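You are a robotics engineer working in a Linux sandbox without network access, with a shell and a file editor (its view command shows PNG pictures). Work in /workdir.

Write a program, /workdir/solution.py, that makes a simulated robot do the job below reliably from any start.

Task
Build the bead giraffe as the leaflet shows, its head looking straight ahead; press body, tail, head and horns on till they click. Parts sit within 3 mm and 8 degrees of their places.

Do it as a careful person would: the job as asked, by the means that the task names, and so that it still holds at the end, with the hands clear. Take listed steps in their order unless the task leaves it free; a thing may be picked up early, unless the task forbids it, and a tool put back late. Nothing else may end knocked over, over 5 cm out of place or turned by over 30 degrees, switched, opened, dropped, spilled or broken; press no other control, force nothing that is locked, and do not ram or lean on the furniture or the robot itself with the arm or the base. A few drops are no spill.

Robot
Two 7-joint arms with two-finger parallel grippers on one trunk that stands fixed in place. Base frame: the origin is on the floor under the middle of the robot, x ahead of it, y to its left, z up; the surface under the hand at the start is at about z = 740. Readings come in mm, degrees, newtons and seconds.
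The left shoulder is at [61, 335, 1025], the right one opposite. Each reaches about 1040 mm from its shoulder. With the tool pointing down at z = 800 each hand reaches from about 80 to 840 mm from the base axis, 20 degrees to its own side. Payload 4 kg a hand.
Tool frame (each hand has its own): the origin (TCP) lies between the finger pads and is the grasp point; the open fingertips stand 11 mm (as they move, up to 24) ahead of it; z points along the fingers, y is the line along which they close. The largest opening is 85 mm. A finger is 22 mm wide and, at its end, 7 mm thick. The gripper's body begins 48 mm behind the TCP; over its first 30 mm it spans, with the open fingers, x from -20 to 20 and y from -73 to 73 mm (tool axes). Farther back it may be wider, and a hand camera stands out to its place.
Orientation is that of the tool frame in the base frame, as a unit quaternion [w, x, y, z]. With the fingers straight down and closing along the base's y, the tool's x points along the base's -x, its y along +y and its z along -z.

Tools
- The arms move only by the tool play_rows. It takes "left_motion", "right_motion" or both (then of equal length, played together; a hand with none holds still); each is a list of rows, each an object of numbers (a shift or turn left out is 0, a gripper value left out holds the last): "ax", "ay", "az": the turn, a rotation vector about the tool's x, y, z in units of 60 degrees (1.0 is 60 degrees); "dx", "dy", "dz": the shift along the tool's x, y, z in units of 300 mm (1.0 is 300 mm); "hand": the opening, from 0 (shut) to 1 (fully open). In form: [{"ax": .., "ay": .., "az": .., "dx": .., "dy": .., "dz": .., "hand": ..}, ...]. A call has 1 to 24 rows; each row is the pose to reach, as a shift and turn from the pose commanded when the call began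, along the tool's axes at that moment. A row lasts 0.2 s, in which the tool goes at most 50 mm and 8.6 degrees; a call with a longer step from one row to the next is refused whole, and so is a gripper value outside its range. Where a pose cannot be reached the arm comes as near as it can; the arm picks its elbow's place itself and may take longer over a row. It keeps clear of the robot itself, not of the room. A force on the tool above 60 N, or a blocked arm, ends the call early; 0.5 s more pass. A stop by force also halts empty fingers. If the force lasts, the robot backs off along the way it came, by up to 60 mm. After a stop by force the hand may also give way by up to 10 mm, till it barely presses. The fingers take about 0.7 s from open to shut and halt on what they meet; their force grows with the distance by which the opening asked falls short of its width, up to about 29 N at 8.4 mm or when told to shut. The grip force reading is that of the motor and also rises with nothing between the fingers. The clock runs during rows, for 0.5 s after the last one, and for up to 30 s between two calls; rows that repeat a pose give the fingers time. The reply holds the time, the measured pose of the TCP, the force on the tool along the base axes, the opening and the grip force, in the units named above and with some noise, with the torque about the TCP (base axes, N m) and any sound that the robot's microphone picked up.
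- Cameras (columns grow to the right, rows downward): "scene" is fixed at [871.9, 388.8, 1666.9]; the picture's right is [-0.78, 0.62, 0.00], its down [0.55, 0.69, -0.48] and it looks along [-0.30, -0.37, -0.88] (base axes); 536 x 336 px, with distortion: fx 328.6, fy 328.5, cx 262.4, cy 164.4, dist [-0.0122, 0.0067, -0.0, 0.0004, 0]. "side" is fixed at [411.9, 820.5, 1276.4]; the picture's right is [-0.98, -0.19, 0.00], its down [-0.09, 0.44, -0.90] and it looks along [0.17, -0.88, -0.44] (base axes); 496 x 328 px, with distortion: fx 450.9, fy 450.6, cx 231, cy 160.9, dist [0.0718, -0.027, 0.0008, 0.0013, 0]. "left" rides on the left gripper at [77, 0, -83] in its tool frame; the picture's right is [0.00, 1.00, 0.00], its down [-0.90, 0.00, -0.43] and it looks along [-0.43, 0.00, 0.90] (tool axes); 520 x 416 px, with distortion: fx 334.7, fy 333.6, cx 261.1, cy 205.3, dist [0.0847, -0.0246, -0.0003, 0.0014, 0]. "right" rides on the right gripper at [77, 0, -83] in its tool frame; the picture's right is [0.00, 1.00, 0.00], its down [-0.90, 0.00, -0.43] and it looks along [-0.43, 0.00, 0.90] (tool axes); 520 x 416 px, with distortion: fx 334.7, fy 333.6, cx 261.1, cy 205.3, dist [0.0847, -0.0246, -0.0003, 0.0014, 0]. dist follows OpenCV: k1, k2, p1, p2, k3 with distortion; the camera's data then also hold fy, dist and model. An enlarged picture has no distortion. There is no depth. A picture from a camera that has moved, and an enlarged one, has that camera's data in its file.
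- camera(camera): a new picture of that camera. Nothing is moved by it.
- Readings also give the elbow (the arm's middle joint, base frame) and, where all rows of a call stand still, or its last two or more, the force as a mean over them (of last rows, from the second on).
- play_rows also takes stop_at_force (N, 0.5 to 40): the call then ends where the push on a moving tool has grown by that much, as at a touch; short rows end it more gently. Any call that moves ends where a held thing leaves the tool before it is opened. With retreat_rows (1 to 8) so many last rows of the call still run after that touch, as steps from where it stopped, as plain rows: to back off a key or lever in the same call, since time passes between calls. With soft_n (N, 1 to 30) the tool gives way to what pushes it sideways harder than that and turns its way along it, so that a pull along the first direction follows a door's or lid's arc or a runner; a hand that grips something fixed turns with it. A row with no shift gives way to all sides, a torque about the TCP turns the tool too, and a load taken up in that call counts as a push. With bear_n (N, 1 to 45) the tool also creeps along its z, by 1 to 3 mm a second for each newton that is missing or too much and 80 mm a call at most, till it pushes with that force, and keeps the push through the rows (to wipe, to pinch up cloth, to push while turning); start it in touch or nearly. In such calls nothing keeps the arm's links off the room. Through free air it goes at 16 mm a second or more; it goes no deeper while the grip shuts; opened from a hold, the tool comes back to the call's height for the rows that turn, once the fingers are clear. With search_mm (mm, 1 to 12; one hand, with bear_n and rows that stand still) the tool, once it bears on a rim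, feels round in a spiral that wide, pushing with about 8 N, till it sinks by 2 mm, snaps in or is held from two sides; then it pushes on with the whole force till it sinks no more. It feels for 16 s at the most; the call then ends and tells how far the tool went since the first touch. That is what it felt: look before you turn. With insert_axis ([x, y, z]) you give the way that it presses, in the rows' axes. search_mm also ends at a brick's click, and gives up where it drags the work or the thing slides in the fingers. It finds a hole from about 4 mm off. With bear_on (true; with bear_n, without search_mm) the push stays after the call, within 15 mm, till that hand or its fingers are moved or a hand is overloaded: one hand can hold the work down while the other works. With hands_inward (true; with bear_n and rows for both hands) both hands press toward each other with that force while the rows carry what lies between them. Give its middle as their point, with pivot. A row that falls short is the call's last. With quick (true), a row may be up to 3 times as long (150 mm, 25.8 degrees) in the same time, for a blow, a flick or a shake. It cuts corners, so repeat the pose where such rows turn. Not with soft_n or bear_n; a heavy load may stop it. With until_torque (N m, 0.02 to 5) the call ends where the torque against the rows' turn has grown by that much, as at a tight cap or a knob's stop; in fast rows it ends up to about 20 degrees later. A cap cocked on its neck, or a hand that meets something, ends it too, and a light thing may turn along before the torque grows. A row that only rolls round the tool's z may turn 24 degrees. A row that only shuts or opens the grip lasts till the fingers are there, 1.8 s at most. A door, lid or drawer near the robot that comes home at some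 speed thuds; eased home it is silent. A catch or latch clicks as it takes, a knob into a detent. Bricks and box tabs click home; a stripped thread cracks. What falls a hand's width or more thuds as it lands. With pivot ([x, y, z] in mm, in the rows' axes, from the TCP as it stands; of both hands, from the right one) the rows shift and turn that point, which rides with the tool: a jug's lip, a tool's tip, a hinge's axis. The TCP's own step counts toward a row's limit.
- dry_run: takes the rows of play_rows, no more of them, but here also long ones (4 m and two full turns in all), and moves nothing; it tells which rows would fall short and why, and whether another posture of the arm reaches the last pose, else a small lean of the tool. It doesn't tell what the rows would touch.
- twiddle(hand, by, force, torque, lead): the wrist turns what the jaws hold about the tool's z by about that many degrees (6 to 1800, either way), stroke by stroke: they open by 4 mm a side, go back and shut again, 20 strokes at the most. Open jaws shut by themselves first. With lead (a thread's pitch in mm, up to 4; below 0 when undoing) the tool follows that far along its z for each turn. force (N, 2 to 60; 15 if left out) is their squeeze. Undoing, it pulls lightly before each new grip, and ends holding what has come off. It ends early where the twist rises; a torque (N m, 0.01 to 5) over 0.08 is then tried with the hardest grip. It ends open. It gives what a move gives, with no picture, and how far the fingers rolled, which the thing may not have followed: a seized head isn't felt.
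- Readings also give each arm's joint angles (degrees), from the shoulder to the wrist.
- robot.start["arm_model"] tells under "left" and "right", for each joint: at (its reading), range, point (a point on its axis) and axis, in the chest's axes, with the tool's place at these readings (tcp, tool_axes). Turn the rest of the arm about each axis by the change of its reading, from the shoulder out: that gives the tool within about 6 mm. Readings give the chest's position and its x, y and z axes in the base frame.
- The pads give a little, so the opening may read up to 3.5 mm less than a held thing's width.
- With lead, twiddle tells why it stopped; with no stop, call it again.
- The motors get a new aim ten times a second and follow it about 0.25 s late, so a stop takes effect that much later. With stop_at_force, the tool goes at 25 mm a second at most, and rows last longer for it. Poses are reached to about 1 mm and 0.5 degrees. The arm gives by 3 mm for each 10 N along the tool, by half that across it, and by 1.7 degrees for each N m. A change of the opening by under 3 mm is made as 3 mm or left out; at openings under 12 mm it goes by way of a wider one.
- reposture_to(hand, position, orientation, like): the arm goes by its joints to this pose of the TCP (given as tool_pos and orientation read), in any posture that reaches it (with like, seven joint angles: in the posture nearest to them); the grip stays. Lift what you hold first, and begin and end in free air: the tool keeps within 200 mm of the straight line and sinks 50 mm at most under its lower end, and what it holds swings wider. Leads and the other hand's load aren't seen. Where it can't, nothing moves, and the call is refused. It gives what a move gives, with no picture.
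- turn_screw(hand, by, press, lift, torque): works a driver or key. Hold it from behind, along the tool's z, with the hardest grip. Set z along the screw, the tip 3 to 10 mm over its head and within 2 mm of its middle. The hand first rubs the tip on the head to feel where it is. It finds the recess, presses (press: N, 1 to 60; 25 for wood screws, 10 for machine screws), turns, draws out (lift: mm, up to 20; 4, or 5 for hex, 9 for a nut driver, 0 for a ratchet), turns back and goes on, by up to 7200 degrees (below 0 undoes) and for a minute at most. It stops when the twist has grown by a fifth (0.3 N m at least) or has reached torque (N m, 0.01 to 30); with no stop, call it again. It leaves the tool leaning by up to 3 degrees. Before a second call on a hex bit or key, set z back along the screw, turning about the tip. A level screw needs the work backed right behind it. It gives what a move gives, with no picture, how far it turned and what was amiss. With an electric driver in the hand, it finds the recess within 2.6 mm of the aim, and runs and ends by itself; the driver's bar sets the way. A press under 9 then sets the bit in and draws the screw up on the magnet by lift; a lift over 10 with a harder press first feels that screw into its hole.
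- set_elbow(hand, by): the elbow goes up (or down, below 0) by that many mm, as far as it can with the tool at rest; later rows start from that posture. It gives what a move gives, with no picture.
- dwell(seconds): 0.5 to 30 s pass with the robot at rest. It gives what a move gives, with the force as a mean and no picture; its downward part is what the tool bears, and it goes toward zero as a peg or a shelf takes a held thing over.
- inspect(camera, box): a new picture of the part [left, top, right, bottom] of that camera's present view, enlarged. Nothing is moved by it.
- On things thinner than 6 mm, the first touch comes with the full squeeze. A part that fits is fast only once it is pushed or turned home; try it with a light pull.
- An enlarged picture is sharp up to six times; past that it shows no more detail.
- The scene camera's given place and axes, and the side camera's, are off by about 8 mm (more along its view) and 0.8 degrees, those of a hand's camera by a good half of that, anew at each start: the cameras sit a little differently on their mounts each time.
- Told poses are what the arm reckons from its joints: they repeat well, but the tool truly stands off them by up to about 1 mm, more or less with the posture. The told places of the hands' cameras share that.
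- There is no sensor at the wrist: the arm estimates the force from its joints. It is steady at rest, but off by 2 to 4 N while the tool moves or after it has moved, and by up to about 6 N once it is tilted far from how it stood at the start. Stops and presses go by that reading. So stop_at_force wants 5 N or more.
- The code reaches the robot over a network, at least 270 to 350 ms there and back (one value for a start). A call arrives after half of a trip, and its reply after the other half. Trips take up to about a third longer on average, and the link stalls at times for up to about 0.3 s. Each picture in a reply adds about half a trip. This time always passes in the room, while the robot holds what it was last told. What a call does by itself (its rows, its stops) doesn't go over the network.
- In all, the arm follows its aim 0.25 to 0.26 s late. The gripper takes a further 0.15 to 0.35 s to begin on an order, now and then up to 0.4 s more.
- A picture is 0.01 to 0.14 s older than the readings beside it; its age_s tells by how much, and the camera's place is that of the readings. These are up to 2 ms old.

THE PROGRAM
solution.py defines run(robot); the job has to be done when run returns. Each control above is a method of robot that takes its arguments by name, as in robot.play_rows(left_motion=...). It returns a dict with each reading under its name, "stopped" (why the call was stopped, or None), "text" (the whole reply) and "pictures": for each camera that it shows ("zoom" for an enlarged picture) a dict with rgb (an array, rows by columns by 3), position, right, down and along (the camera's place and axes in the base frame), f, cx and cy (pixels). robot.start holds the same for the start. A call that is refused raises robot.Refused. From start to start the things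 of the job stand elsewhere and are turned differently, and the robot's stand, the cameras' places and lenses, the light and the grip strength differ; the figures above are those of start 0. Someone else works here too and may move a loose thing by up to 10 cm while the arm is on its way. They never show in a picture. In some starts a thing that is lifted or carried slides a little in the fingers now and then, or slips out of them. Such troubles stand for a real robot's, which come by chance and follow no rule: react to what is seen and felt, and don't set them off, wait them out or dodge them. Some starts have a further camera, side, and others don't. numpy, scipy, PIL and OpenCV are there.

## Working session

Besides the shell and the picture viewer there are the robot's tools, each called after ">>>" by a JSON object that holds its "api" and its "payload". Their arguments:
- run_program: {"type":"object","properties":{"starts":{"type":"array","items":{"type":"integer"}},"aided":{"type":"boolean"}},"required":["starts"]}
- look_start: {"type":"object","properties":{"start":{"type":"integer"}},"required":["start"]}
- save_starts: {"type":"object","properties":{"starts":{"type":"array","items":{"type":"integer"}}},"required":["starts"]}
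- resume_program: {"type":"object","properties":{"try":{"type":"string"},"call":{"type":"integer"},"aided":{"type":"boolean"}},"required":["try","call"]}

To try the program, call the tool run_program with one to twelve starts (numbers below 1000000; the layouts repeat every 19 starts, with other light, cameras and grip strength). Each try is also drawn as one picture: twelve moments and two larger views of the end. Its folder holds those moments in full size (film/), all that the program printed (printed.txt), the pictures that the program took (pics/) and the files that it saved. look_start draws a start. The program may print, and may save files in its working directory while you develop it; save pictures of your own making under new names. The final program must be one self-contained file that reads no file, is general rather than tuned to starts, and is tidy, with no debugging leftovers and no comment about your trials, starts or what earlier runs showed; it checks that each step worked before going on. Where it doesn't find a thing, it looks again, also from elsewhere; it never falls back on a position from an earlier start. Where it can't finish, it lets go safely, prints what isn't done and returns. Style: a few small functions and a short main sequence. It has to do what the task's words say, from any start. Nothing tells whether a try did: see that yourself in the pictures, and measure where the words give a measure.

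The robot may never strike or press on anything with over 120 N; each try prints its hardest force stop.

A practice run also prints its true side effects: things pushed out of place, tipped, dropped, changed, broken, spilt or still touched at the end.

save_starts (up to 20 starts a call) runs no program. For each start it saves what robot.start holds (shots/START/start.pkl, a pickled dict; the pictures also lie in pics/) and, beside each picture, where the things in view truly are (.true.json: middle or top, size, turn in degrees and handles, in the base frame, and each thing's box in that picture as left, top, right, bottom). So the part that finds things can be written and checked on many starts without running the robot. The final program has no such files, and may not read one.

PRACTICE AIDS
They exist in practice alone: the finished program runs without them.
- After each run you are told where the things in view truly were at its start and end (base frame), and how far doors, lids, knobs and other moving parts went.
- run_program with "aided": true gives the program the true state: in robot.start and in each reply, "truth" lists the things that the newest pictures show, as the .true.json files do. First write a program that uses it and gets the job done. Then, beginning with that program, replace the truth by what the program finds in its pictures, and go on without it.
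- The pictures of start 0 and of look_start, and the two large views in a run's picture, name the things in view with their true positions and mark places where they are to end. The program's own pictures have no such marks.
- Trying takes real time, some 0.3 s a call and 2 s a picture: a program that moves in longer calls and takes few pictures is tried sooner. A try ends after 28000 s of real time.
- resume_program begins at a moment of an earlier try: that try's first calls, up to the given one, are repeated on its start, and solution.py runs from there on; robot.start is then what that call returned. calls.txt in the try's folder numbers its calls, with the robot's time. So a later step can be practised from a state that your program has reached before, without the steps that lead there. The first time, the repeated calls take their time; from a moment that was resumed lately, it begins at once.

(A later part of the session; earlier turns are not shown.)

```bash
cd /workdir; cat src/40_vision* src/50_search*
```

```text
# ---------------------------------------------------------------- pictures and fitting

COARSE, FINE = (9, 9, 6, 4, 3), (3, 2, 1.5, 1, 1)


def camera_pose(picture):
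    axes = np.stack([picture['right'], picture['down'], picture['along']], 1)
    return pose(picture['position'], Rotation.from_matrix(axes).as_matrix())


def ramp(x, zero, one):
    return np.clip((x - zero) / (one - zero), 0, 1)


def colour_channels(image):
    """How well each pixel fits each of the colours."""
    hue, sat, value = cv2.split(cv2.cvtColor(image + 2, cv2.COLOR_RGB2HSV))
    hue = (hue + 60) % 360 - 60
    dim = ramp(value, 62, 38)
    warm = ramp(sat - 0.08 * dim, 0.25, 0.52) * ramp(hue, -15, -5) * ramp(hue - 8 * dim, 75, 58)
    channels = [warm,
                warm * ramp(hue, 33, 41) * ramp(sat, 0.4, 0.7),
                warm * np.maximum(ramp(hue, 40, 33), dim),
                warm * ramp(hue, 26, 32),
                ramp(sat, 0.3, 0.6) * ramp(hue, 62, 80) * ramp(hue, 140, 125),
                ramp(sat, 0.2, 0.08) * ramp(value, 25, 50),
                ramp(sat, 0.08, 0.2) * ramp(hue, 80, 100) * ramp(hue, 190, 170),
                np.log(260 / value) / 5]
    return [(255 * np.clip(c, 0, 1)).astype(np.uint8) for c in channels]


def white_of(views):
    """The colour cast and gain of a camera, taken from the grey mat and the white leaflets."""
    pixels = np.concatenate([view.rgb[::6, ::6].reshape(-1, 3) for view in views])
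    shades = np.log(pixels[pixels.min(1) > 30].astype(float))
    tints = shades - shades.mean(1, keepdims=True)
    pale = tints[np.linalg.norm(tints, axis=1) < 0.4]
    cast = np.median(pale[pale[:, 1] < np.percentile(pale[:, 1], 25)], 0)
    for _ in range(15):
        weights = np.exp(-((tints - cast) ** 2).sum(1) / 0.003)
        cast = np.average(tints, 0, weights)
    return np.exp(np.average(shades, 0, weights)) / 140


class View:
    def __init__(self, picture, arm):
        self.arm, self.rgb, self.told = arm, picture['rgb'], camera_pose(picture)
        self.f, self.centre = picture['f'], np.array([picture['cx'], picture['cy']])
        self.size = np.array(self.rgb.shape[1::-1])
        self.fingers = arm.fingers(arm.pose)
        self.develop()

    def develop(self):
        self.channels = colour_channels(cv2.GaussianBlur(self.rgb * np.float32(1 / self.arm.white), (0, 0), 0.7))
        return self

    @property
    def pose(self):
        return shifted(self.told @ self.arm.correction, self.arm.offset)

    def project(self, points):
        T = self.pose
        q = (points - T[:3, 3]) @ T[:3, :3]
        return q[..., :2] / np.maximum(q[..., 2:], 1) * self.f + self.centre, q

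    def sees(self, pixels, border=3):
        return ((pixels > border) & (pixels < self.size - 1 - border)).all(-1)

    def cover(self, things, height):
        """Mask of the pixels that these things fill, but for the base's plate if it lies below a height."""
        mask = np.zeros(self.size[::-1], np.uint8)
        for thing in things:
            for solid in thing.solids:
                corners = apply(thing.pose, solid.points)
                if solid.colour != GREEN or corners[:, 2].max() > height:
                    pixels = np.clip(self.project(corners)[0], -9999, 9999)
                    cv2.fillConvexPoly(mask, cv2.convexHull(pixels.astype(np.int32)), 1)
        return cv2.dilate(mask, np.ones((5, 5)))

    def ground(self, image, corner, cell, shape):
        """An image of this view laid flat on a level grid, whose rows run along x."""
        lens = np.array([[self.f, 0, self.centre[0]], [0, self.f, self.centre[1]], [0, 0, 1]])
        H = lens @ self.pose[:3, :3].T @ np.c_[cell * Y, cell * X, corner - self.pose[:3, 3]]
        return cv2.warpPerspective(image, H, tuple(shape[::-1]), flags=cv2.INTER_LINEAR | cv2.WARP_INVERSE_MAP)


def sample(image, pixels, normals, offsets):
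    where = (pixels[:, None] + normals[:, None] * offsets[..., None]).astype(np.float32)
    return cv2.remap(image, where, None, cv2.INTER_LINEAR, borderMode=cv2.BORDER_REPLICATE).astype(np.float32)


def find_edges(view, colour, pixels, normals, reach, rough, sharp):
    """How far out along each normal a thing of this colour ends, and how clearly."""
    offsets, rows = np.arange(-13, 14) * max(reach / 10, 0.6), np.arange(len(pixels))
    profile = cv2.blur(sample(view.channels[colour], pixels, normals, offsets), (3, 1)) / (30 if colour == DARK else 255)
    clarity = np.maximum(profile[:, 1:-5] - profile[:, 5:-1], 0)
    if colour != DARK and not rough:
        shades = cv2.blur(np.log(sample(view.rgb, pixels, normals, offsets) + 20), (3, 1))
        contrast = ramp(np.linalg.norm(shades[:, 1:-5] - shades[:, 5:-1], axis=2), 0.15, 0.8)
        clarity = 0.7 * clarity + 0.4 * contrast * profile[:, 1:-5]
    best = np.argmax(clarity * (1 - 0.3 * np.linspace(-1, 1, 21) ** 2), 1)
    peak = np.maximum(clarity - 0.7 * clarity[rows, best, None], 0) * (np.abs(np.arange(21) - best[:, None]) < 3) + 1e-9
    offsets = peak @ offsets[3:-3] / peak.sum(1)
    if sharp:
        near = offsets[:, None] + np.arange(-6, 7) * 0.5
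        colours = sample(view.rgb, pixels, normals, near)
        peak = ((colours[:, 2:] - colours[:, :-2]) ** 2).sum(2) ** 2 * np.sqrt(np.hanning(13)[1:-1]) + 1e-9
        offsets = (peak * near[:, 1:-1]).sum(1) / peak.sum(1)
    return offsets, ramp(clarity[rows, best], 0.15, 0.85)


Edges = namedtuple('Edges', 'place outward offset strength weight solid colour')


def outline(view, solid, T, reach):
    """Points around a solid's silhouette, with the distance to the edge that the picture shows."""
    corners, camera = apply(T, solid.points), view.pose
    facing = solid.normal is None or angle(T[:3, :3] @ solid.normal, camera[:3, 3] - corners[0]) < 70
    pixels, q = view.project(corners)
    scale = view.f / q[:, 2].mean()
    a = cv2.convexHull(pixels.astype(np.float32), returnPoints=False)[:, 0]
    b = np.r_[a[1:], a[0]]
    sides = pixels[b] - pixels[a]
    lengths = np.hypot(*sides.T) + 1e-9
    ends = np.cumsum(lengths)
    n = int(np.clip(ends[-1] / scale / 1.5, 16, 120))
    along = (np.arange(n) + 0.5) * ends[-1] / n
    k = np.searchsorted(ends, along)
    places = corners[b[k]] + (corners[a[k]] - corners[b[k]]) * ((ends[k] - along) / lengths[k])[:, None]
    pixels, q = view.project(places)
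    normals = sides[k, ::-1] * [1, -1] / lengths[k, None]
    pixels += normals * solid.fur * scale
    offsets, strength = find_edges(view, solid.colour, pixels, normals, reach * scale, reach > 3, reach <= 1.5)
    outward = np.c_[normals, -(normals * q[:, :2]).sum(1) / q[:, 2]] @ camera[:3, :3].T
    weight = solid.weight * facing * view.sees(pixels) * (q[:, 2] > 30)
    return Edges(places, outward, offsets * q[:, 2] / view.f, strength, weight, np.full(n, solid), np.full(n, solid.colour))


def join(edges):
    return Edges(*map(np.concatenate, zip(*edges)))


def unhidden(edges, view, things):
    """The edges, with no weight where the things hide them and little where they back them in a like colour."""
    eye, weight = view.pose[:3, 3], edges.weight.copy()
    sight = edges.place + 0.6 * edges.outward - eye
    depth, backed = np.linalg.norm(sight, axis=1), np.zeros(len(weight), bool)
    for solid, entry in entries(things, eye, unit(sight)):
        met = np.isfinite(entry) & (edges.solid != solid)
        weight[met & (entry < depth - 2.5)] = 0
        if solid.colour <= WOOD:
            backed |= met & (edges.colour <= WOOD) & ((edges.colour == WARM) | ((edges.colour == RED) == (solid.colour == RED)))
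    return edges._replace(weight=weight * np.where(backed, 0.2, 1))


def edges_of(thing, view, reach, others=()):
    """The outlines of a thing's solids and marks in a view."""
    solids = [solid for solid in thing.shape if solid.weight and (solid.normal is None or reach < 10)]
    return unhidden(join([outline(view, solid, thing.pose, reach) for solid in solids]), view, [thing, *others])


def motion(edges, centre, R=np.eye(3)):
    """How the edges move with a shift along, and a turn about, the axes R at a centre."""
    return np.c_[edges.outward @ R, np.radians(np.cross(edges.place - centre, edges.outward) @ R)]


def solve(J, edges, reach, spread, gone=0):
    """The robust step that brings the outline onto the edges; spread is what is expected before looking."""
    step, prior = np.zeros(J.shape[1]), 1 / np.square(spread)
    for _ in range(3):
        w = edges.weight * edges.strength / (1 + ((edges.offset - J @ step) / (0.3 * reach)) ** 2)
        step = np.linalg.solve(J.T @ (J * w[:, None]) + np.diag(prior), J.T @ (w * edges.offset) - prior * gone)
    return step


def moved(T, step, centre, R=np.eye(3)):
    rotation = turn(R @ step[3:])
    return pose(centre + R @ step[:3] - rotation @ centre, rotation) @ T


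def fit(thing, views, reaches, spread=(10, 10, 10, 20, 20, 20), R=np.eye(3), others=(), focus=None):
    """The thing, moved to where the views show it.

    Spread limits its shift and turn along the axes R, and edges near the points of focus count most.
    """
    gone = np.zeros(6)
    for reach in reaches if views else ():
        edges = join([edges_of(thing, view, reach, others) for view in views])
        centre = thing.centre if focus is None else apply(thing.pose, focus).mean(0)
        if focus is not None:
            away = np.linalg.norm(edges.place[:, None] - apply(thing.pose, focus), axis=2).min(1)
            edges = edges._replace(weight=edges.weight * 3 / (1 + (away / 20) ** 2) ** 2)
        step = solve(motion(edges, centre, R), edges, reach, spread, gone)
        thing, gone = thing.at(moved(thing.pose, step, centre, R)), gone + step
    return thing


def match(thing, views, others=()):
    """The share of a thing's outline that the views confirm, leaving out what others cover."""
    found, visible, whole = 0.0, 0.0, 1e-9
    for view in views:
        own = edges_of(thing, view, 1.5)
        edges = unhidden(own, view, [view.fingers, *others])
        J = edges.outward @ view.pose[:3, :2]
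        miss = edges.offset - J @ solve(J, edges, 3, (0.6, 0.6))
        found += edges.weight @ (edges.strength / (1 + (miss / 0.7) ** 2))
        visible, whole = visible + edges.weight.sum(), whole + own.weight.sum()
    return found / max(visible, whole / 2)


def best_views(views, place, count):
    """Views that show a place, from directions that differ as much as can be."""
    left = [view for view in views if view.sees(view.project(place)[0], 20)]
    left.sort(key=lambda view: np.linalg.norm(view.pose[:3, 3] - place) / view.f)
    chosen = left[:1]
    while len(chosen) < min(count, len(left)):
        chosen.append(max((view for view in left if view not in chosen),
                          key=lambda view: min(angle(view.pose[:3, 3] - place, c.pose[:3, 3] - place) for c in chosen)))
    return chosen


def calibrate(arm, base, views, floors):
    """Finds how the hand's camera truly sits, from views of the base; returns the base."""
    for reach in (12, 12, *COARSE, *FINE, 1):
        base = settle(base, floors, 20) if reach < 5 else base
        found = [edges_of(base, view, reach) for view in views]
        edges = join(found)
        J = np.concatenate([-motion(e, view.pose[:3, 3], view.pose[:3, :3]) for e, view in zip(found, views)])
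        gone = np.r_[np.zeros(6), arm.correction[:3, 3], turn_of(arm.correction[:3, :3])]
        step = solve(np.c_[motion(edges, base.centre), J], edges, reach, [10, 10, 0.02, 5, 5, 5] + [5] * 3 + [0.6] * 3, gone)
        base = base.at(moved(base.pose, step[:6], base.centre))
        arm.correction = arm.correction @ pose(step[6:9], turn(step[9:]))
    return settle(base, floors)


# ---------------------------------------------------------------- finding things

TABLE, MAT, MAT_SIZE = 740.0, 746.0, np.array([300.0, 600.0])
CELL = 3.0
AREA = np.array([(230, -720), (1000, 720)])

# The ways a part can rest: a turn that lays it on a side, and the headings worth trying.
ROUND, HALF = range(0, 360, 15), range(0, 180, 30)
SIDES = [0 * X, 90 * X, -90 * X, 90 * Y, -90 * Y, 180 * X]
RESTS = {'body': [(side, ROUND) for side in SIDES[:5]], 'head': [(side, ROUND) for side in SIDES],
         'block': [(0 * X, ROUND[:12])], 'horn': [(90 * Y, ROUND[::2])], 'tail': [(78 * Y, ROUND[::2])],
         'leg': [(0 * X, [0]), (90 * Y, ROUND[:12]), (30 * Y, [-30, 0, 30]), (55 * Y, [-30, 0, 30])],
         **dict.fromkeys(('hoof', 'orange', 'yellow'), [(0 * X, [0]), (90 * Y, HALF)])}


def floor_under(points, supports):
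    """The height of the highest support under each point."""
    heights = np.full(points.shape[:-1], TABLE)
    for support in supports:
        local = apply(inverse(support.pose), points[..., :2] @ np.eye(2, 3) + support.centre[2] * Z)
        heights[support.bulk.distance(local) < -1] = support.centre[2] + support.bulk.half[2]
    return heights


def resting(thing, R):
    """The thing turned by R, standing at the origin."""
    thing = thing.at(pose(R=R))
    return thing.at(pose(-np.r_[thing.centre[:2], thing.corners()[:, 2].min()], R))


def settle(thing, supports, most=3.0):
    """The thing as it must rest on a support, if it was seen about so."""
    R, half = thing.pose[:3, :3], thing.bulk.half
    lying = thing.bulk.lathed and abs(R[2, 2]) < 0.5
    up = unit(Z - R[:, 2] * R[2, 2]) if lying else max((*R.T, *-R.T), key=lambda axis: axis[2])
    if thing.kind not in PEGS and angle(up, Z) < (125 / half.max() if lying or not thing.bulk.lathed else 12):
        thing = thing.at(moved(thing.pose, np.r_[0, 0, 0, swing(up, Z)], thing.centre))
    gap = gap_under(thing, supports)
    return thing.at(shifted(thing.pose, -gap * Z)) if abs(gap) < most else thing


def gap_under(thing, supports):
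    points = thing.corners() if thing.kind in PEGS else apply(thing.pose, thing.bulk.skin(3)[:, :3])
    return (points[:, 2] - floor_under(points, supports)).min()


def top_views(views, colours, area, height, known=()):
    """For each cell of a level grid, the share of the views that show each colour there, known things left out."""
    shape = ((area[1] - area[0]) / CELL).astype(int)
    total = np.zeros((*shape, len(colours) + 1), np.float32)
    for view in views:
        free = 1 - view.cover([view.fingers, *known], height)
        images = np.dstack([view.channels[colour] * free for colour in colours] + [255 * free])
        total += view.ground(images, np.r_[area[0], height], CELL, shape)
    return np.moveaxis(total[..., :-1] / np.maximum(total[..., -1:], 300), -1, 0)


def top_view(views, colour, height):
    return top_views(views, [colour], AREA, height)[0]


class Footprints:
    """A top view of the parts that are not known yet, each cut a little above what it rests on."""

    def __init__(self, views, area, known, supports, furniture):
        cells = area[0] + CELL * np.moveaxis(np.indices(((area[1] - area[0]) / CELL).astype(int)), 0, -1)
        floors = floor_under(cells, supports)
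        self.places = np.dstack([cells, floors])
        ground = furniture[0].distance(self.places - 50 * Z) < -12
        for leaflet in furniture[2:]:
            ground &= leaflet.distance(self.places + 8 * Z) > 0
        self.filled = ground * sum((floors == floor) * ramp(top_views(views, (WARM, YELLOW, RED), area, floor + 8, known), 0.5, 0.9)
                                   for floor in np.unique(floors))

    def spots(self):
        """The middles of the filled patches, the fullest first."""
        blurred = ndimage.gaussian_filter(self.filled[WARM], 1.5) + 1e-6 * self.places.sum(-1)
        peaks = (blurred > 0.2) & (blurred == ndimage.maximum_filter(blurred, 7))
        return self.places[peaks][np.argsort(-blurred[peaks])]

    def guess(self, kind, R, allowed):
        """How well a kind of thing, turned by R, fills the plan at best, and the thing put there."""
        thing = resting(Thing(kind, pose()), R)
        n = int(thing.bulk.half.max() / CELL) + 7
        gap = thing.distance(np.dstack([*(np.indices((2 * n + 1,) * 2) - n) * CELL, np.full((2 * n + 1,) * 2, 8)]))
        inside, around = gap < 0.5, (gap > 3) & (gap < 8)
        inside, around = inside / inside.sum(), around / around.sum()
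        response = (cv2.filter2D(self.filled[WARM], -1, 0.5 * inside - 0.7 * around, borderType=cv2.BORDER_CONSTANT)
                    + cv2.filter2D(self.filled[thing.bulk.colour], -1, 0.5 * inside, borderType=cv2.BORDER_CONSTANT))[allowed]
        return response.max(), thing.at(shifted(thing.pose, self.places[allowed][response.argmax()]))

    def guesses(self, kinds, spot, radius):
        """Likely poses of these kinds of things near a spot."""
        allowed, found = np.linalg.norm(self.places[..., :2] - spot[:2], axis=-1) < radius, []
        for kind in kinds:
            for side, headings in RESTS[kind]:
                tried = [self.guess(kind, turn(heading * Z) @ turn(side), allowed) for heading in headings]
                found += sorted(tried, key=lambda pair: -pair[0])[:6]
        least = max(0.6 * max(score for score, _ in found), 0.08)
        return [thing for score, thing in found if score > least]


def recognise(guesses, views, others, supports):
    """The guess that the views confirm best once it is fitted to them."""
    def judged(thing, count, reaches):
        seen = best_views(views, thing.centre, count)
        thing = fit(thing, seen, reaches)
        near = [other for other in others if other.distance(thing.centre) < 100]
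        thing.score = match(thing, seen, near) * ramp(abs(gap_under(thing, supports)), 12, 2) * (len(seen) > 1)
        return thing

    rough = [judged(thing, 4, (5, 4, 3, 2) if thing.kind in SMALL else (12, *COARSE, 2)) for thing in guesses]
    fine = [judged(thing, 7, FINE) for thing in sorted(rough, key=lambda thing: -thing.score)[:4]]
    return max(fine, key=lambda thing: thing.score, default=None)


def fullest(image, size):
    """Where a window of a size holds most of a top view."""
    share = cv2.blur(image, tuple(int(s / CELL) for s in size[::-1]), borderType=cv2.BORDER_CONSTANT)
    return AREA[0] + CELL * np.array(np.unravel_index(share.argmax(), share.shape))


def find_base(views, shape):
    middle = np.r_[fullest(top_view(views, GREEN, MAT + 15), (135, 135)), MAT - 2]
    seen = best_views(views, middle + 20 * Z, 6)
    if len(seen) < 2:
        raise Trouble('the base is not in sight')
    bases = [Thing('base', pose(middle, turn(yaw * Z)), shape) for yaw in range(0, 360, 30)]
    bases = [fit(base, seen, (20, 15, 12, *COARSE), (20, 20, 0.2, 0.2, 0.2, 20)) for base in bases]
    return max(bases, key=lambda base: sum(match(fit(base, [view], COARSE[2:]), [view]) for view in seen))


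def find_furniture(views):
    """Table, mat and the two leaflets, as solids."""
    grey, green, corner = top_view(views, GREY, TABLE + 4), top_view(views, PALE, TABLE + 4), AREA[0]
    rough, grey = fullest(grey - 3 * green, MAT_SIZE), grey - green > 0.5
    table, mat = (corner + CELL * np.argwhere(ndimage.binary_opening(mask, iterations=3)) for mask in (green > 0.7, grey))
    middle, _, yaw = cv2.minAreaRect(np.float32(mat[(np.abs(mat - rough) < MAT_SIZE / 2 + 14).all(1)]))
    things = [Thing('table', pose(), [box((*table.min(0), 600), (1300, table[:, 1].max(), TABLE))]),
              Thing('mat', pose((*middle, 0), turn(((yaw + 45) % 90 - 45) * Z)), [box((*-MAT_SIZE / 2, 700), (*MAT_SIZE / 2, MAT))])]
    edge = middle[0] + MAT_SIZE[0] / 2
    first = int((edge + 12 - corner[0]) / CELL)
    feet = corner[0] + CELL * (first - 0.5 + grey[first:].argmax(0))
    across = corner[1] + CELL * np.arange(grey.shape[1]) - middle[1]
    for side in (-1, 1):
        use = grey[first:].any(0) & (np.abs(across * side - 230) < 230)
        foot, slant = least_squares(lambda p: np.r_[p[0] + p[1] * across[use] - feet[use], p[1]],
                                    (np.median(np.r_[feet[use], edge + 30]), 0), loss='cauchy', f_scale=2).x
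        low, high = sorted((0, 520 * side))
        T = pose((foot, middle[1], TABLE), turn(-np.degrees(slant) * Z) @ turn(-62 * Y))
        things.append(Thing('leaflet', T, [box((0, low, -200), (420, high, 0))]))
    return things
```

```bash
cd /workdir; cat src/60_world* src/70_plan*
```

```text
# ---------------------------------------------------------------- the table and what is on it

STOCK = Counter(body=1, block=1, head=1, hoof=4, leg=4, orange=3, yellow=3, horn=2, tail=1)
SURVEY = [(330, 460, 10), (520, 460, 10), (680, 440, 10), (660, 130, 10), (520, 130, 10), (330, 130, 10),
          (420, 180, 190), (570, 180, 190), (720, 180, 190), (720, 500, 190), (570, 520, 190), (420, 520, 190)]
TILES = [(0, 0, 325, 260), (195, 0, 520, 260)]
BASE_VIEWS = [(200, 28, 0), (290, 0, 0), (200, 0, 0), (110, 0, 0), (110, 28, 0), (20, 0, 15), (20, 28, -10)]
SURE, LIKELY, DOUBTFUL = 0.6, 0.4, 0.25


class World:
    def __init__(self, robot):
        self.arms = [Arm(robot, self, side) for side in ('left', 'right')]
        self.furniture = [Thing('unseen', pose(), [box((150, -700, 600), (1200, 700, TABLE + 150))]),
                          Thing('unseen', pose((800, 0, TABLE), turn(-55 * Y)), [box((0, -700, -300), (450, 700, 0))])]
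        self.giraffe, self.built, self.loose = None, [], []
        self.busy, self.calibrated = self.arms[0], False
        self.clicked = False  # whether the part that was put on last has been heard to click
        self.fixed = {'base'}  # what is not moved out of the way; the block may be, but only once

    @property
    def supports(self):
        return [self.furniture[1]] + [self.giraffe] * (self.giraffe is not None)

    def things(self):
        return self.loose + [self.giraffe] * (self.giraffe is not None)

    def obstacles(self):
        return self.furniture + self.things()

    def around(self, thing):
        return [other for other in self.things() if other is not thing and other.distance(thing.centre) < 150]

    def missing(self):
        return STOCK - Counter(thing.kind for thing in self.loose + self.built)

    def remove(self, thing):
        if thing is self.giraffe:
            self.giraffe = None
        else:
            self.loose.remove(thing)

    def add(self, thing):
        if thing.kind == 'base':
            self.giraffe = settle(thing, self.supports[:1], 8)
        else:
            self.loose.append(settle(thing, self.supports, 8))
            self.fixed |= {thing.kind} & {'block'}

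    def model(self, steps):
        """The giraffe as it is after these steps."""
        parts = [solid.shifted(step.seat) for step in steps for solid in SHAPES[step.kind]]
        return Thing('base', self.giraffe.pose, SHAPES['base'] + parts)

    def record(self, steps):
        self.built, self.giraffe = steps, self.model(steps)

    def use(self, arm):
        """Gets an arm ready, and the other one out of its way."""
        self.arms[arm is self.arms[0]].park()
        if arm.wound():
            arm.park()
        self.busy = arm
        return arm

    # -- taking pictures

    def survey(self, arm):
        """Pictures of the arm's side of the table."""
        views, side = [], self.use(arm).outward[1]
        for x, y, spin in SURVEY:
            places = [np.array([x, y * side, z]) for z in (1000, 1060)]
            if arm.visit(pose(p, arm.leaning(spin * side, lean + 18 * (x > 700), p)) for p in places for lean in range(0, 40, 6)):
                views += [arm.picture(tile) for tile in TILES]
        return views

    def orbit(self, arm, place, size, reach, angles):
        """Pictures of a place, one for each spin, lean and angle aside that the arm can take."""
        side = self.use(arm).outward[1]
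        return [arm.zoom(place, size) for spin, lean, aside in angles
                if arm.visit(arm.viewpoint(arm.leaning(spin * side, tilt, place), place, far, 12, aside)
                             for far in (reach, reach + 70) for tilt in range(lean, 50, 7))]

    def look_over(self):
        """Calibrates the hand cameras and finds furniture, base and parts."""
        views = []
        for arm in self.arms:
            arm.correction = np.eye(4)
            own = self.survey(arm)
            arm.white = white_of(own)
            views += [view.develop() for view in own]
        base, furniture, places = find_base(views, SHAPES['base']), find_furniture(views), []
        for arm in self.arms:
            close = self.orbit(arm, base.centre + 37 * Z, 150, 270, BASE_VIEWS)
            base = calibrate(arm, base, close, furniture[1:2]) if len(close) > 2 else None
            if not base or match(base, close) < LIKELY:
                raise Trouble('the base was not seen well')
            places.append(base.centre)
        if np.linalg.norm(places[0] - places[1]) > 6:
            raise Trouble('the base has moved')
        for arm, place in zip(self.arms, places):
            arm.offset = np.mean(places, 0) - place
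            arm.aim = shifted(arm.aim, arm.offset)
        self.furniture, self.giraffe = find_furniture(views), base.at(shifted(base.pose, arm.offset))
        self.calibrated = True
        self.take_stock(views)

    def look_again(self):
        """Finds the giraffe and the loose parts anew."""
        views = [view for arm in self.arms for view in self.survey(arm)]
        guesses = [find_base(views, SHAPES['base'])] if self.giraffe is None else [self.giraffe, find_base(views, self.giraffe.shape)]
        found = max((recognise([guess], views, [], self.supports[:1]) for guess in guesses), key=lambda thing: thing.score)
        if found.score < DOUBTFUL:
            raise Trouble('the giraffe is not in sight')
        self.giraffe = settle(found, self.supports[:1])
        self.take_stock(views)

    def look_at_giraffe(self):
        views = self.orbit(self.busy, self.giraffe.centre + 37 * Z, 170, 270, BASE_VIEWS[2::2])
        found = recognise([self.giraffe], views, self.loose, self.supports[:1])
        if found.score < LIKELY:
            raise Trouble('the base is not where it was')
        self.giraffe = settle(found, self.supports[:1])

    def look_closer(self, place, size=130):
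        place = np.r_[place[:2], MAT + 10]
        arm = min(self.arms, key=lambda arm: np.linalg.norm(arm.shoulder - place))
        views = self.orbit(arm, place, size, 170 + size / 2, [(10, 20, 0), (70, 0, -15), (190, 0, 0), (250, 15, 15)])
        self.interpret(views, place[:2] + [[-0.6 * size], [0.6 * size]])

    # -- making sense of them

    def footprints(self, views, area):
        near = [thing for thing in self.things() if np.abs(thing.centre[:2] - area.mean(0)).max() < np.ptp(area, axis=0).max() / 2 + 150]
        return Footprints(views, area, near, self.supports, self.furniture)

    def adopt(self, guesses, views, least):
        """Adds the best of the guesses to the loose things, if the views confirm it and its place is free."""
        thing = recognise(guesses, views, self.things(), self.supports)
        if thing and thing.score > least and all(other.distance(thing.centre) > 2 for other in self.obstacles()):
            self.loose.append(settle(thing, self.supports))

    def interpret(self, views, area):
        """Checks the known things in an area against new views, and looks for further ones."""
        for thing in list(self.loose):
            if (np.clip(thing.centre[:2], *area) == thing.centre[:2]).all() and len(best_views(views, thing.centre, 3)) > 2:
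                self.loose.remove(thing)
                self.adopt([thing], views, SURE if thing.kind in SMALL else LIKELY)
        for kind in ('body', 'block', 'head'):
            if self.missing()[kind]:
                self.adopt(self.footprints(views, area).guesses([kind], area.mean(0), np.inf), views, LIKELY)
        for spot in self.footprints(views, area).spots():
            prints = self.footprints(best_views(views, spot, 9), spot[:2] + [[-48], [48]])
            self.adopt(prints.guesses(SMALL, spot, 14), views, LIKELY)

    def take_stock(self, views):
        """Interprets a survey, and looks closer at doubtful things and, while parts are missing, at unexplained spots."""
        self.interpret(views, AREA)
        for thing in list(self.loose):
            if thing in self.loose and thing.kind in SMALL and thing.score < SURE:
                self.look_closer(thing.centre)
        visited = [np.zeros(3)]
        while self.missing() and len(visited) < 12:
            spots = [spot for spot in self.footprints(views, AREA).spots() if np.linalg.norm(visited - spot, axis=1).min() > 30]
            if not spots:
                break
            visited.append(spots[0])
            self.look_closer(spots[0])


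# ---------------------------------------------------------------- choosing grasps

# A step puts a part's origin at a seat on the base. The part first meets its mates, the rod tips
# or the hole, when it is higher by entry. Parts that click are pressed at a point of their own.
Step = namedtuple('Step', 'kind seat mates entry press', defaults=(None,))
HEAD_SEAT = np.subtract(NECK_ROD, NECK_SOCKET)
STEPS = [
    *(Step('hoof', (x, y, 20), [(x, y, 94)], 74) for x, y in LEG_RODS),
    *(Step('leg', (x, y, 36), [(x, y, 94)], 58) for x, y in LEG_RODS),
    Step('body', (0, 0, 81.5), [(x, y, 94) for x, y in LEG_RODS], 12.5, (-5, 0, 36)),
    Step('tail', (*TAIL_HOLE, 117.5), [(*TAIL_HOLE, 117.5)], PIN, (0, 0, 28.7)),
    *(Step(kind, (*NECK_ROD, 117.5 + 16 * i), [(*NECK_ROD, 226.5)], 109 - 16 * i) for i, kind in enumerate(('orange', 'yellow') * 3)),
    Step('head', (*HEAD_SEAT, 214), [(*NECK_ROD, 226.5)], 12.5, (*NECK_SOCKET, 28)),
    *(Step('horn', (*HEAD_SEAT + xy, 242), [(*HEAD_SEAT + xy, 242)], PIN, (0, 0, 22.8)) for xy in HORN_HOLES),
]
HEAD = STEPS[-3]

# Where a part can be pinched: the middle, the line of closing, the width there, and how little it is liked.
PINCHES = {
    'base': [((33, 0, 45), Y, 44, 0), ((-33, 0, 45), Y, 34, 0)],
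    'block': [((x, 0, 10), Y, 40, abs(x) / 50) for x in (-44, -22, 0, 22, 44)],
    'hoof': [((0, 0, 8), Y, 21, 0), ((0, 0, 11), Y, 21, 0.4), ((0, 0, 13), Y, 21, 1), ((0, 0, 8), Z, 16, 1)],
    'leg': [((0, 0, 30), Y, 18, 0), ((0, 0, 21), Y, 18, 0.2), ((0, 0, 38), Y, 18, 0.3), ((0, 0, 22.5), Z, 45, 1)],
    'orange': [((0, 0, 8), Y, 24, 0), ((0, 0, 11), Y, 24, 0.4), ((0, 0, 13), Y, 24, 1), ((0, 0, 8), Z, 16, 1)],
    'body': [((-15, 0, 20), Y, 54, 0), ((-28, 0, 20), Y, 54, 0.4), ((-10, 0, 18), Z, 36, 0)]
            + [((*NECK_ROD, z), X, 6, z / 35 - 1) for z in (52, 66, 85, 110)],
    'head': [((-4, 0, 15), Y, 35.4, 0), ((8, 0, 15), Y, 35.4, 0.4), ((0, 0, 14), Z, 28, 0)],
    'horn': [((0, 0, 16), Y, 12.2, 0), ((0, 0, 6.7), Z, 32, 1)],
    'tail': [((0, 0, 19.7), Y, 20, 0), ((0, 0, 9.7), Z, 38, 1)],
}
PINCHES['yellow'] = PINCHES['orange']

# How a part is set down: upright if that can be done, else on a side from which it can be raised.
STANCES = {'base': [0 * X], 'block': [0 * X], 'body': [0 * X, 90 * X, -90 * X], 'head': [0 * X, 90 * Y], 'horn': [90 * Y], 'tail': [78 * Y],
           **dict.fromkeys(BEADS, [0 * X, 90 * Y])}
SPINS = np.array([pose(R=turn(heading * Z)) for heading in ROUND])
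PLAY, HOVER = 7, 55

Grip = namedtuple('Grip', 'pose width')
Move = namedtuple('Move', 'cost arm part grip take put')


def grips(kind):
    """The hand's poses in a part's frame, their widths and their costs."""
    found = []
    for middle, across, width, cost in PINCHES[kind]:
        start = np.c_[np.cross(across, -Z), across, -Z] if across is not Z else np.c_[Y, Z, X]
        spins = [0] if kind in SMALL else [0, 180]
        pitches = [0] if kind in SMALL and across is Z else range(-180, 180, 10)
        asides = (0, -6, 6, -7.5, 7.5) if kind == 'horn' else (0, -6, 6)
        for spin, pitch, aside, (depth, shallow) in itertools.product(spins, pitches, asides, ((8, 0), (4.5, 0.1), (2.8, 0.8))):
            T = pose(middle, start @ turn(spin * Z) @ turn(pitch * Y)) @ pose((aside, 0, depth - fingertip(width)))
            found.append((T, width, cost + shallow + abs(aside) / 25))
    return map(np.array, zip(*found))


def spins_of(part):
    return SPINS if part.kind in SMALL else SPINS[:1]


def likenesses(part):
    """The poses in which a part looks as it does; those of a round part begin with a level y axis."""
    if part.kind not in SMALL:
        return part.pose[None]
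    spins = part.pose @ pose(R=turn(np.degrees(np.arctan2(part.pose[2, 1], part.pose[2, 0])) * Z)) @ SPINS
    flip = pose(2 * part.bulk.middle, turn(180 * X))
    return np.concatenate([spins, spins @ flip]) if part.kind in BEADS else spins


def effort(world, arm, poses, widths, back=HOVER):
    """What hand poses cost the arm; infinite where it cannot take or leave them, or the fingertips would meet the table."""
    lean = angle(poses[..., :3, 2], -Z)
    cost = arm.strain(poses + pose(45 * Z) - pose()) + (arm.strain(poses) + arm.strain(poses @ pose(-back * Z))) / 2
    cost += np.where(lean < 100, 0.3 * (lean / 45) ** 2, np.inf)
    for tried in arm.tried:
        cost += 1.5 * (np.abs(poses - tried)[..., :3, :].reshape(*cost.shape, 12) @ np.tile((1, 1, 1, 0.02), 3) < 1.2)
    free = np.isfinite(cost)
    widths = np.broadcast_to(widths, cost.shape)[free]
    for x, y in itertools.product((-11, 11), (-1, 1)):
        corner = np.stack([np.full(len(widths), x), y * (widths / 2 + 9), fingertip(widths), np.ones(len(widths))], -1)
        corner = (poses[free] @ corner[..., None])[:, :3, 0]
        cost[free] += np.where(corner[:, 2] > floor_under(corner, world.supports[:1]) + 1.2, 0, np.inf)
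    return cost


def crowding(world, poses, width, things):
    """What nearness to things costs for hands that go through rows of poses."""
    points = hand_skin(width + PLAY)
    gaps = clearance(poses, points, things + world.furniture[2:], 8).reshape(len(poses), -1).min(1)
    floors = clearance(poses[:, 0], points, world.furniture[:2], 2)
    return np.where((gaps > 1) & (floors > 1), 2 * ramp(gaps, 8, 0) ** 2, np.inf)


def way_in(poses):
    """The poses through which a hand takes or leaves a thing on the table."""
    return np.stack([poses, poses @ pose(-25 * Z), poses @ pose(-HOVER * Z), poses + pose(30 * Z) - pose()], 1)


def way_on(world, step, poses):
    """The poses through which a hand puts a part on, given those in which the part would be home."""
    heights = (0 if step.press else step.entry - 14, step.entry, step.entry + 25)
    return np.stack([poses + pose(height * world.giraffe.pose[:3, 2]) - pose() for height in heights], 1)


def ranked(costs, poses, further, count=24):
    """The best poses with their costs, once the further cost of the most promising ones is added."""
    order = [i for i in np.argsort(costs)[:count] if np.isfinite(costs[i])]
    totals = costs[order] + further(poses[order]) if order else []
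    return sorted(((total, poses[i]) for total, i in zip(totals, order) if np.isfinite(total)), key=lambda pair: pair[0])


def cheapest(world, part, placings, liking=lambda arm, poses: 0):
    """The best move that takes a part up and puts it down in one of the ways that placings ranks."""
    poses, widths, costs = grips(part.kind)
    others, alone = [thing for thing in world.things() if thing is not part], [part.at(pose())]
    takes = likenesses(part)[:, None] @ poses
    best = Move(np.inf, *[None] * 5)
    for arm in sorted(world.arms, key=lambda arm: np.linalg.norm(arm.shoulder - part.centre)):
        efforts = effort(world, arm, takes, widths) + costs + liking(arm, poses)
        for i in np.argsort(efforts.min(0)):
            if efforts[:, i].min() >= best.cost:
                break
            grip = Grip(poses[i], widths[i])
            if clearance(grip.pose, hand_skin(grip.width + 3), alone, 2)[0] < 1:
                continue
            puts = placings(arm, grip, best.cost - efforts[:, i].min())
            found = puts and ranked(efforts[:, i], takes[:, i], lambda T: crowding(world, way_in(T), grip.width, others))
            if found and found[0][0] + puts[0][0] < best.cost:
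                best = Move(found[0][0] + puts[0][0], arm, part, grip, found[0][1], puts[0][1])
    return best


def mountings(world, arm, step, part, grip, budget=np.inf):
    """The hand's poses in which a part, gripped so, would be home."""
    poses = world.giraffe.pose @ pose(step.seat) @ spins_of(part) @ grip.pose
    others = [thing for thing in world.things() if thing is not part]
    costs = effort(world, arm, poses + pose(step.entry * Z) - pose(), grip.width, 0)
    return ranked(np.where(costs < budget, costs, np.inf), poses,
                  lambda T: crowding(world, way_on(world, step, T), grip.width, others))


def plan_mount(world, step, part):
    def poor_view(arm, poses):
        slant = angle(apply(poses, arm.mount[None, :3, 3])[:, 0], Z)
        return 3 * ramp(slant - 13 * (part.kind == 'tail'), 30, 15) + 3 * ramp(slant, 60, 90) + 6 * ramp(slant, 95, 110)

    return cheapest(world, part, lambda arm, grip, budget: mountings(world, arm, step, part, grip, budget), poor_view)


def places_for(world, part, model):
    """Spots and headings at which a part might be set down, and how little they are liked."""
    if part.kind == 'block':
        steps = [(x, y, 0) for x in range(-36, 37, 6) for y in range(-36, 37, 6) if np.hypot(x, y) < 37]
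        return np.array([shifted(part.pose, step) for step in steps]), np.linalg.norm(steps, axis=1) / 200
    spots = np.stack(np.meshgrid(np.arange(380, 740, 20.0), np.arange(-400, 401, 20.0), TABLE), -1).reshape(-1, 3)
    spots[:, 2] = floor_under(spots, world.supports[:1])
    headings = SPINS[:1] if part.kind in BEADS and model.pose[2, 2] > 0.9 else SPINS
    poses = (np.array([pose(spot) for spot in spots])[:, None] @ headings).reshape(-1, 4, 4)
    moved_by = np.linalg.norm(poses[:, :3, 3] - part.centre, axis=1)
    if part.kind == 'base':
        return poses, moved_by / 60 + angle(poses[:, :3, 0], part.pose[:3, 0]) / 45
    if part.kind in PEGS:
        moved_by += 600 * ramp(np.abs(poses[:, 1, 3]), 100, 400)  # both arms should reach it
    return poses, moved_by / 400 + ramp(poses[:, 0, 3], 560, 760) + (1 + (poses[:, :3, :3] @ model.pose[:3, 2])[:, 0]) / 4


def free_places(world, part, stance):
    """Poses in which a part can be set down on a level floor with room around it, and their costs."""
    model = resting(part, turn(stance))
    poses, costs = places_for(world, part, model)
    keep = np.argsort(costs)[:4000]
    poses, costs = poses[keep], costs[keep]
    rim = apply(poses, model.skin(25)[:, :3] * (1, 1, 0) + 6 * unit(model.skin(25)[:, :3] * (1, 1, 0)))
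    level = (np.abs(floor_under(rim, world.supports[:1]) - poses[:, 2:3, 3]) < 2).all(1)
    level &= world.furniture[0].distance(rim - 70 * Z).max(1) < -40
    poses, costs = poses[level] @ shifted(model.pose, 1.5 * Z), costs[level]
    others = [thing for thing in world.things() if thing is not part] + world.furniture[2:]
    gaps = clearance(poses, part.at(pose()).skin(12 if part.kind == 'block' else 22), others, 45)
    costs = costs + np.where(gaps > 8, 2 * ramp(gaps, 45, 5) ** 2, np.inf)
    if part.kind != 'base':
        costs += len(world.built) / 12 * ramp(np.linalg.norm(poses[:, :3, 3] - world.giraffe.centre, axis=1), 240, 120)
    keep = np.argsort(costs)[:60]
    return poses[keep], costs[keep]


def placer(world, part, stance):
    """A function that ranks the hand's poses for setting a part down in a stance."""
    others = [thing for thing in world.things() if thing is not part]
    places, costs = free_places(world, part, stance)
    goals, costs = (places[:, None] @ spins_of(part)).reshape(-1, 4, 4), np.repeat(costs, len(spins_of(part)))

    def placings(arm, grip, budget=np.inf):
        totals = costs + effort(world, arm, goals @ grip.pose, grip.width)
        return ranked(np.where(totals < budget, totals, np.inf), goals @ grip.pose,
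                      lambda T: crowding(world, way_in(T), grip.width, others), 8)

    return placings


def plan_shift(world, part):
    """The best move that sets a part down at a free place, as nearly upright as can be."""
    moves = (cheapest(world, part, placer(world, part, stance)) for stance in STANCES[part.kind])
    return next((move for move in moves if move.arm), None)
```

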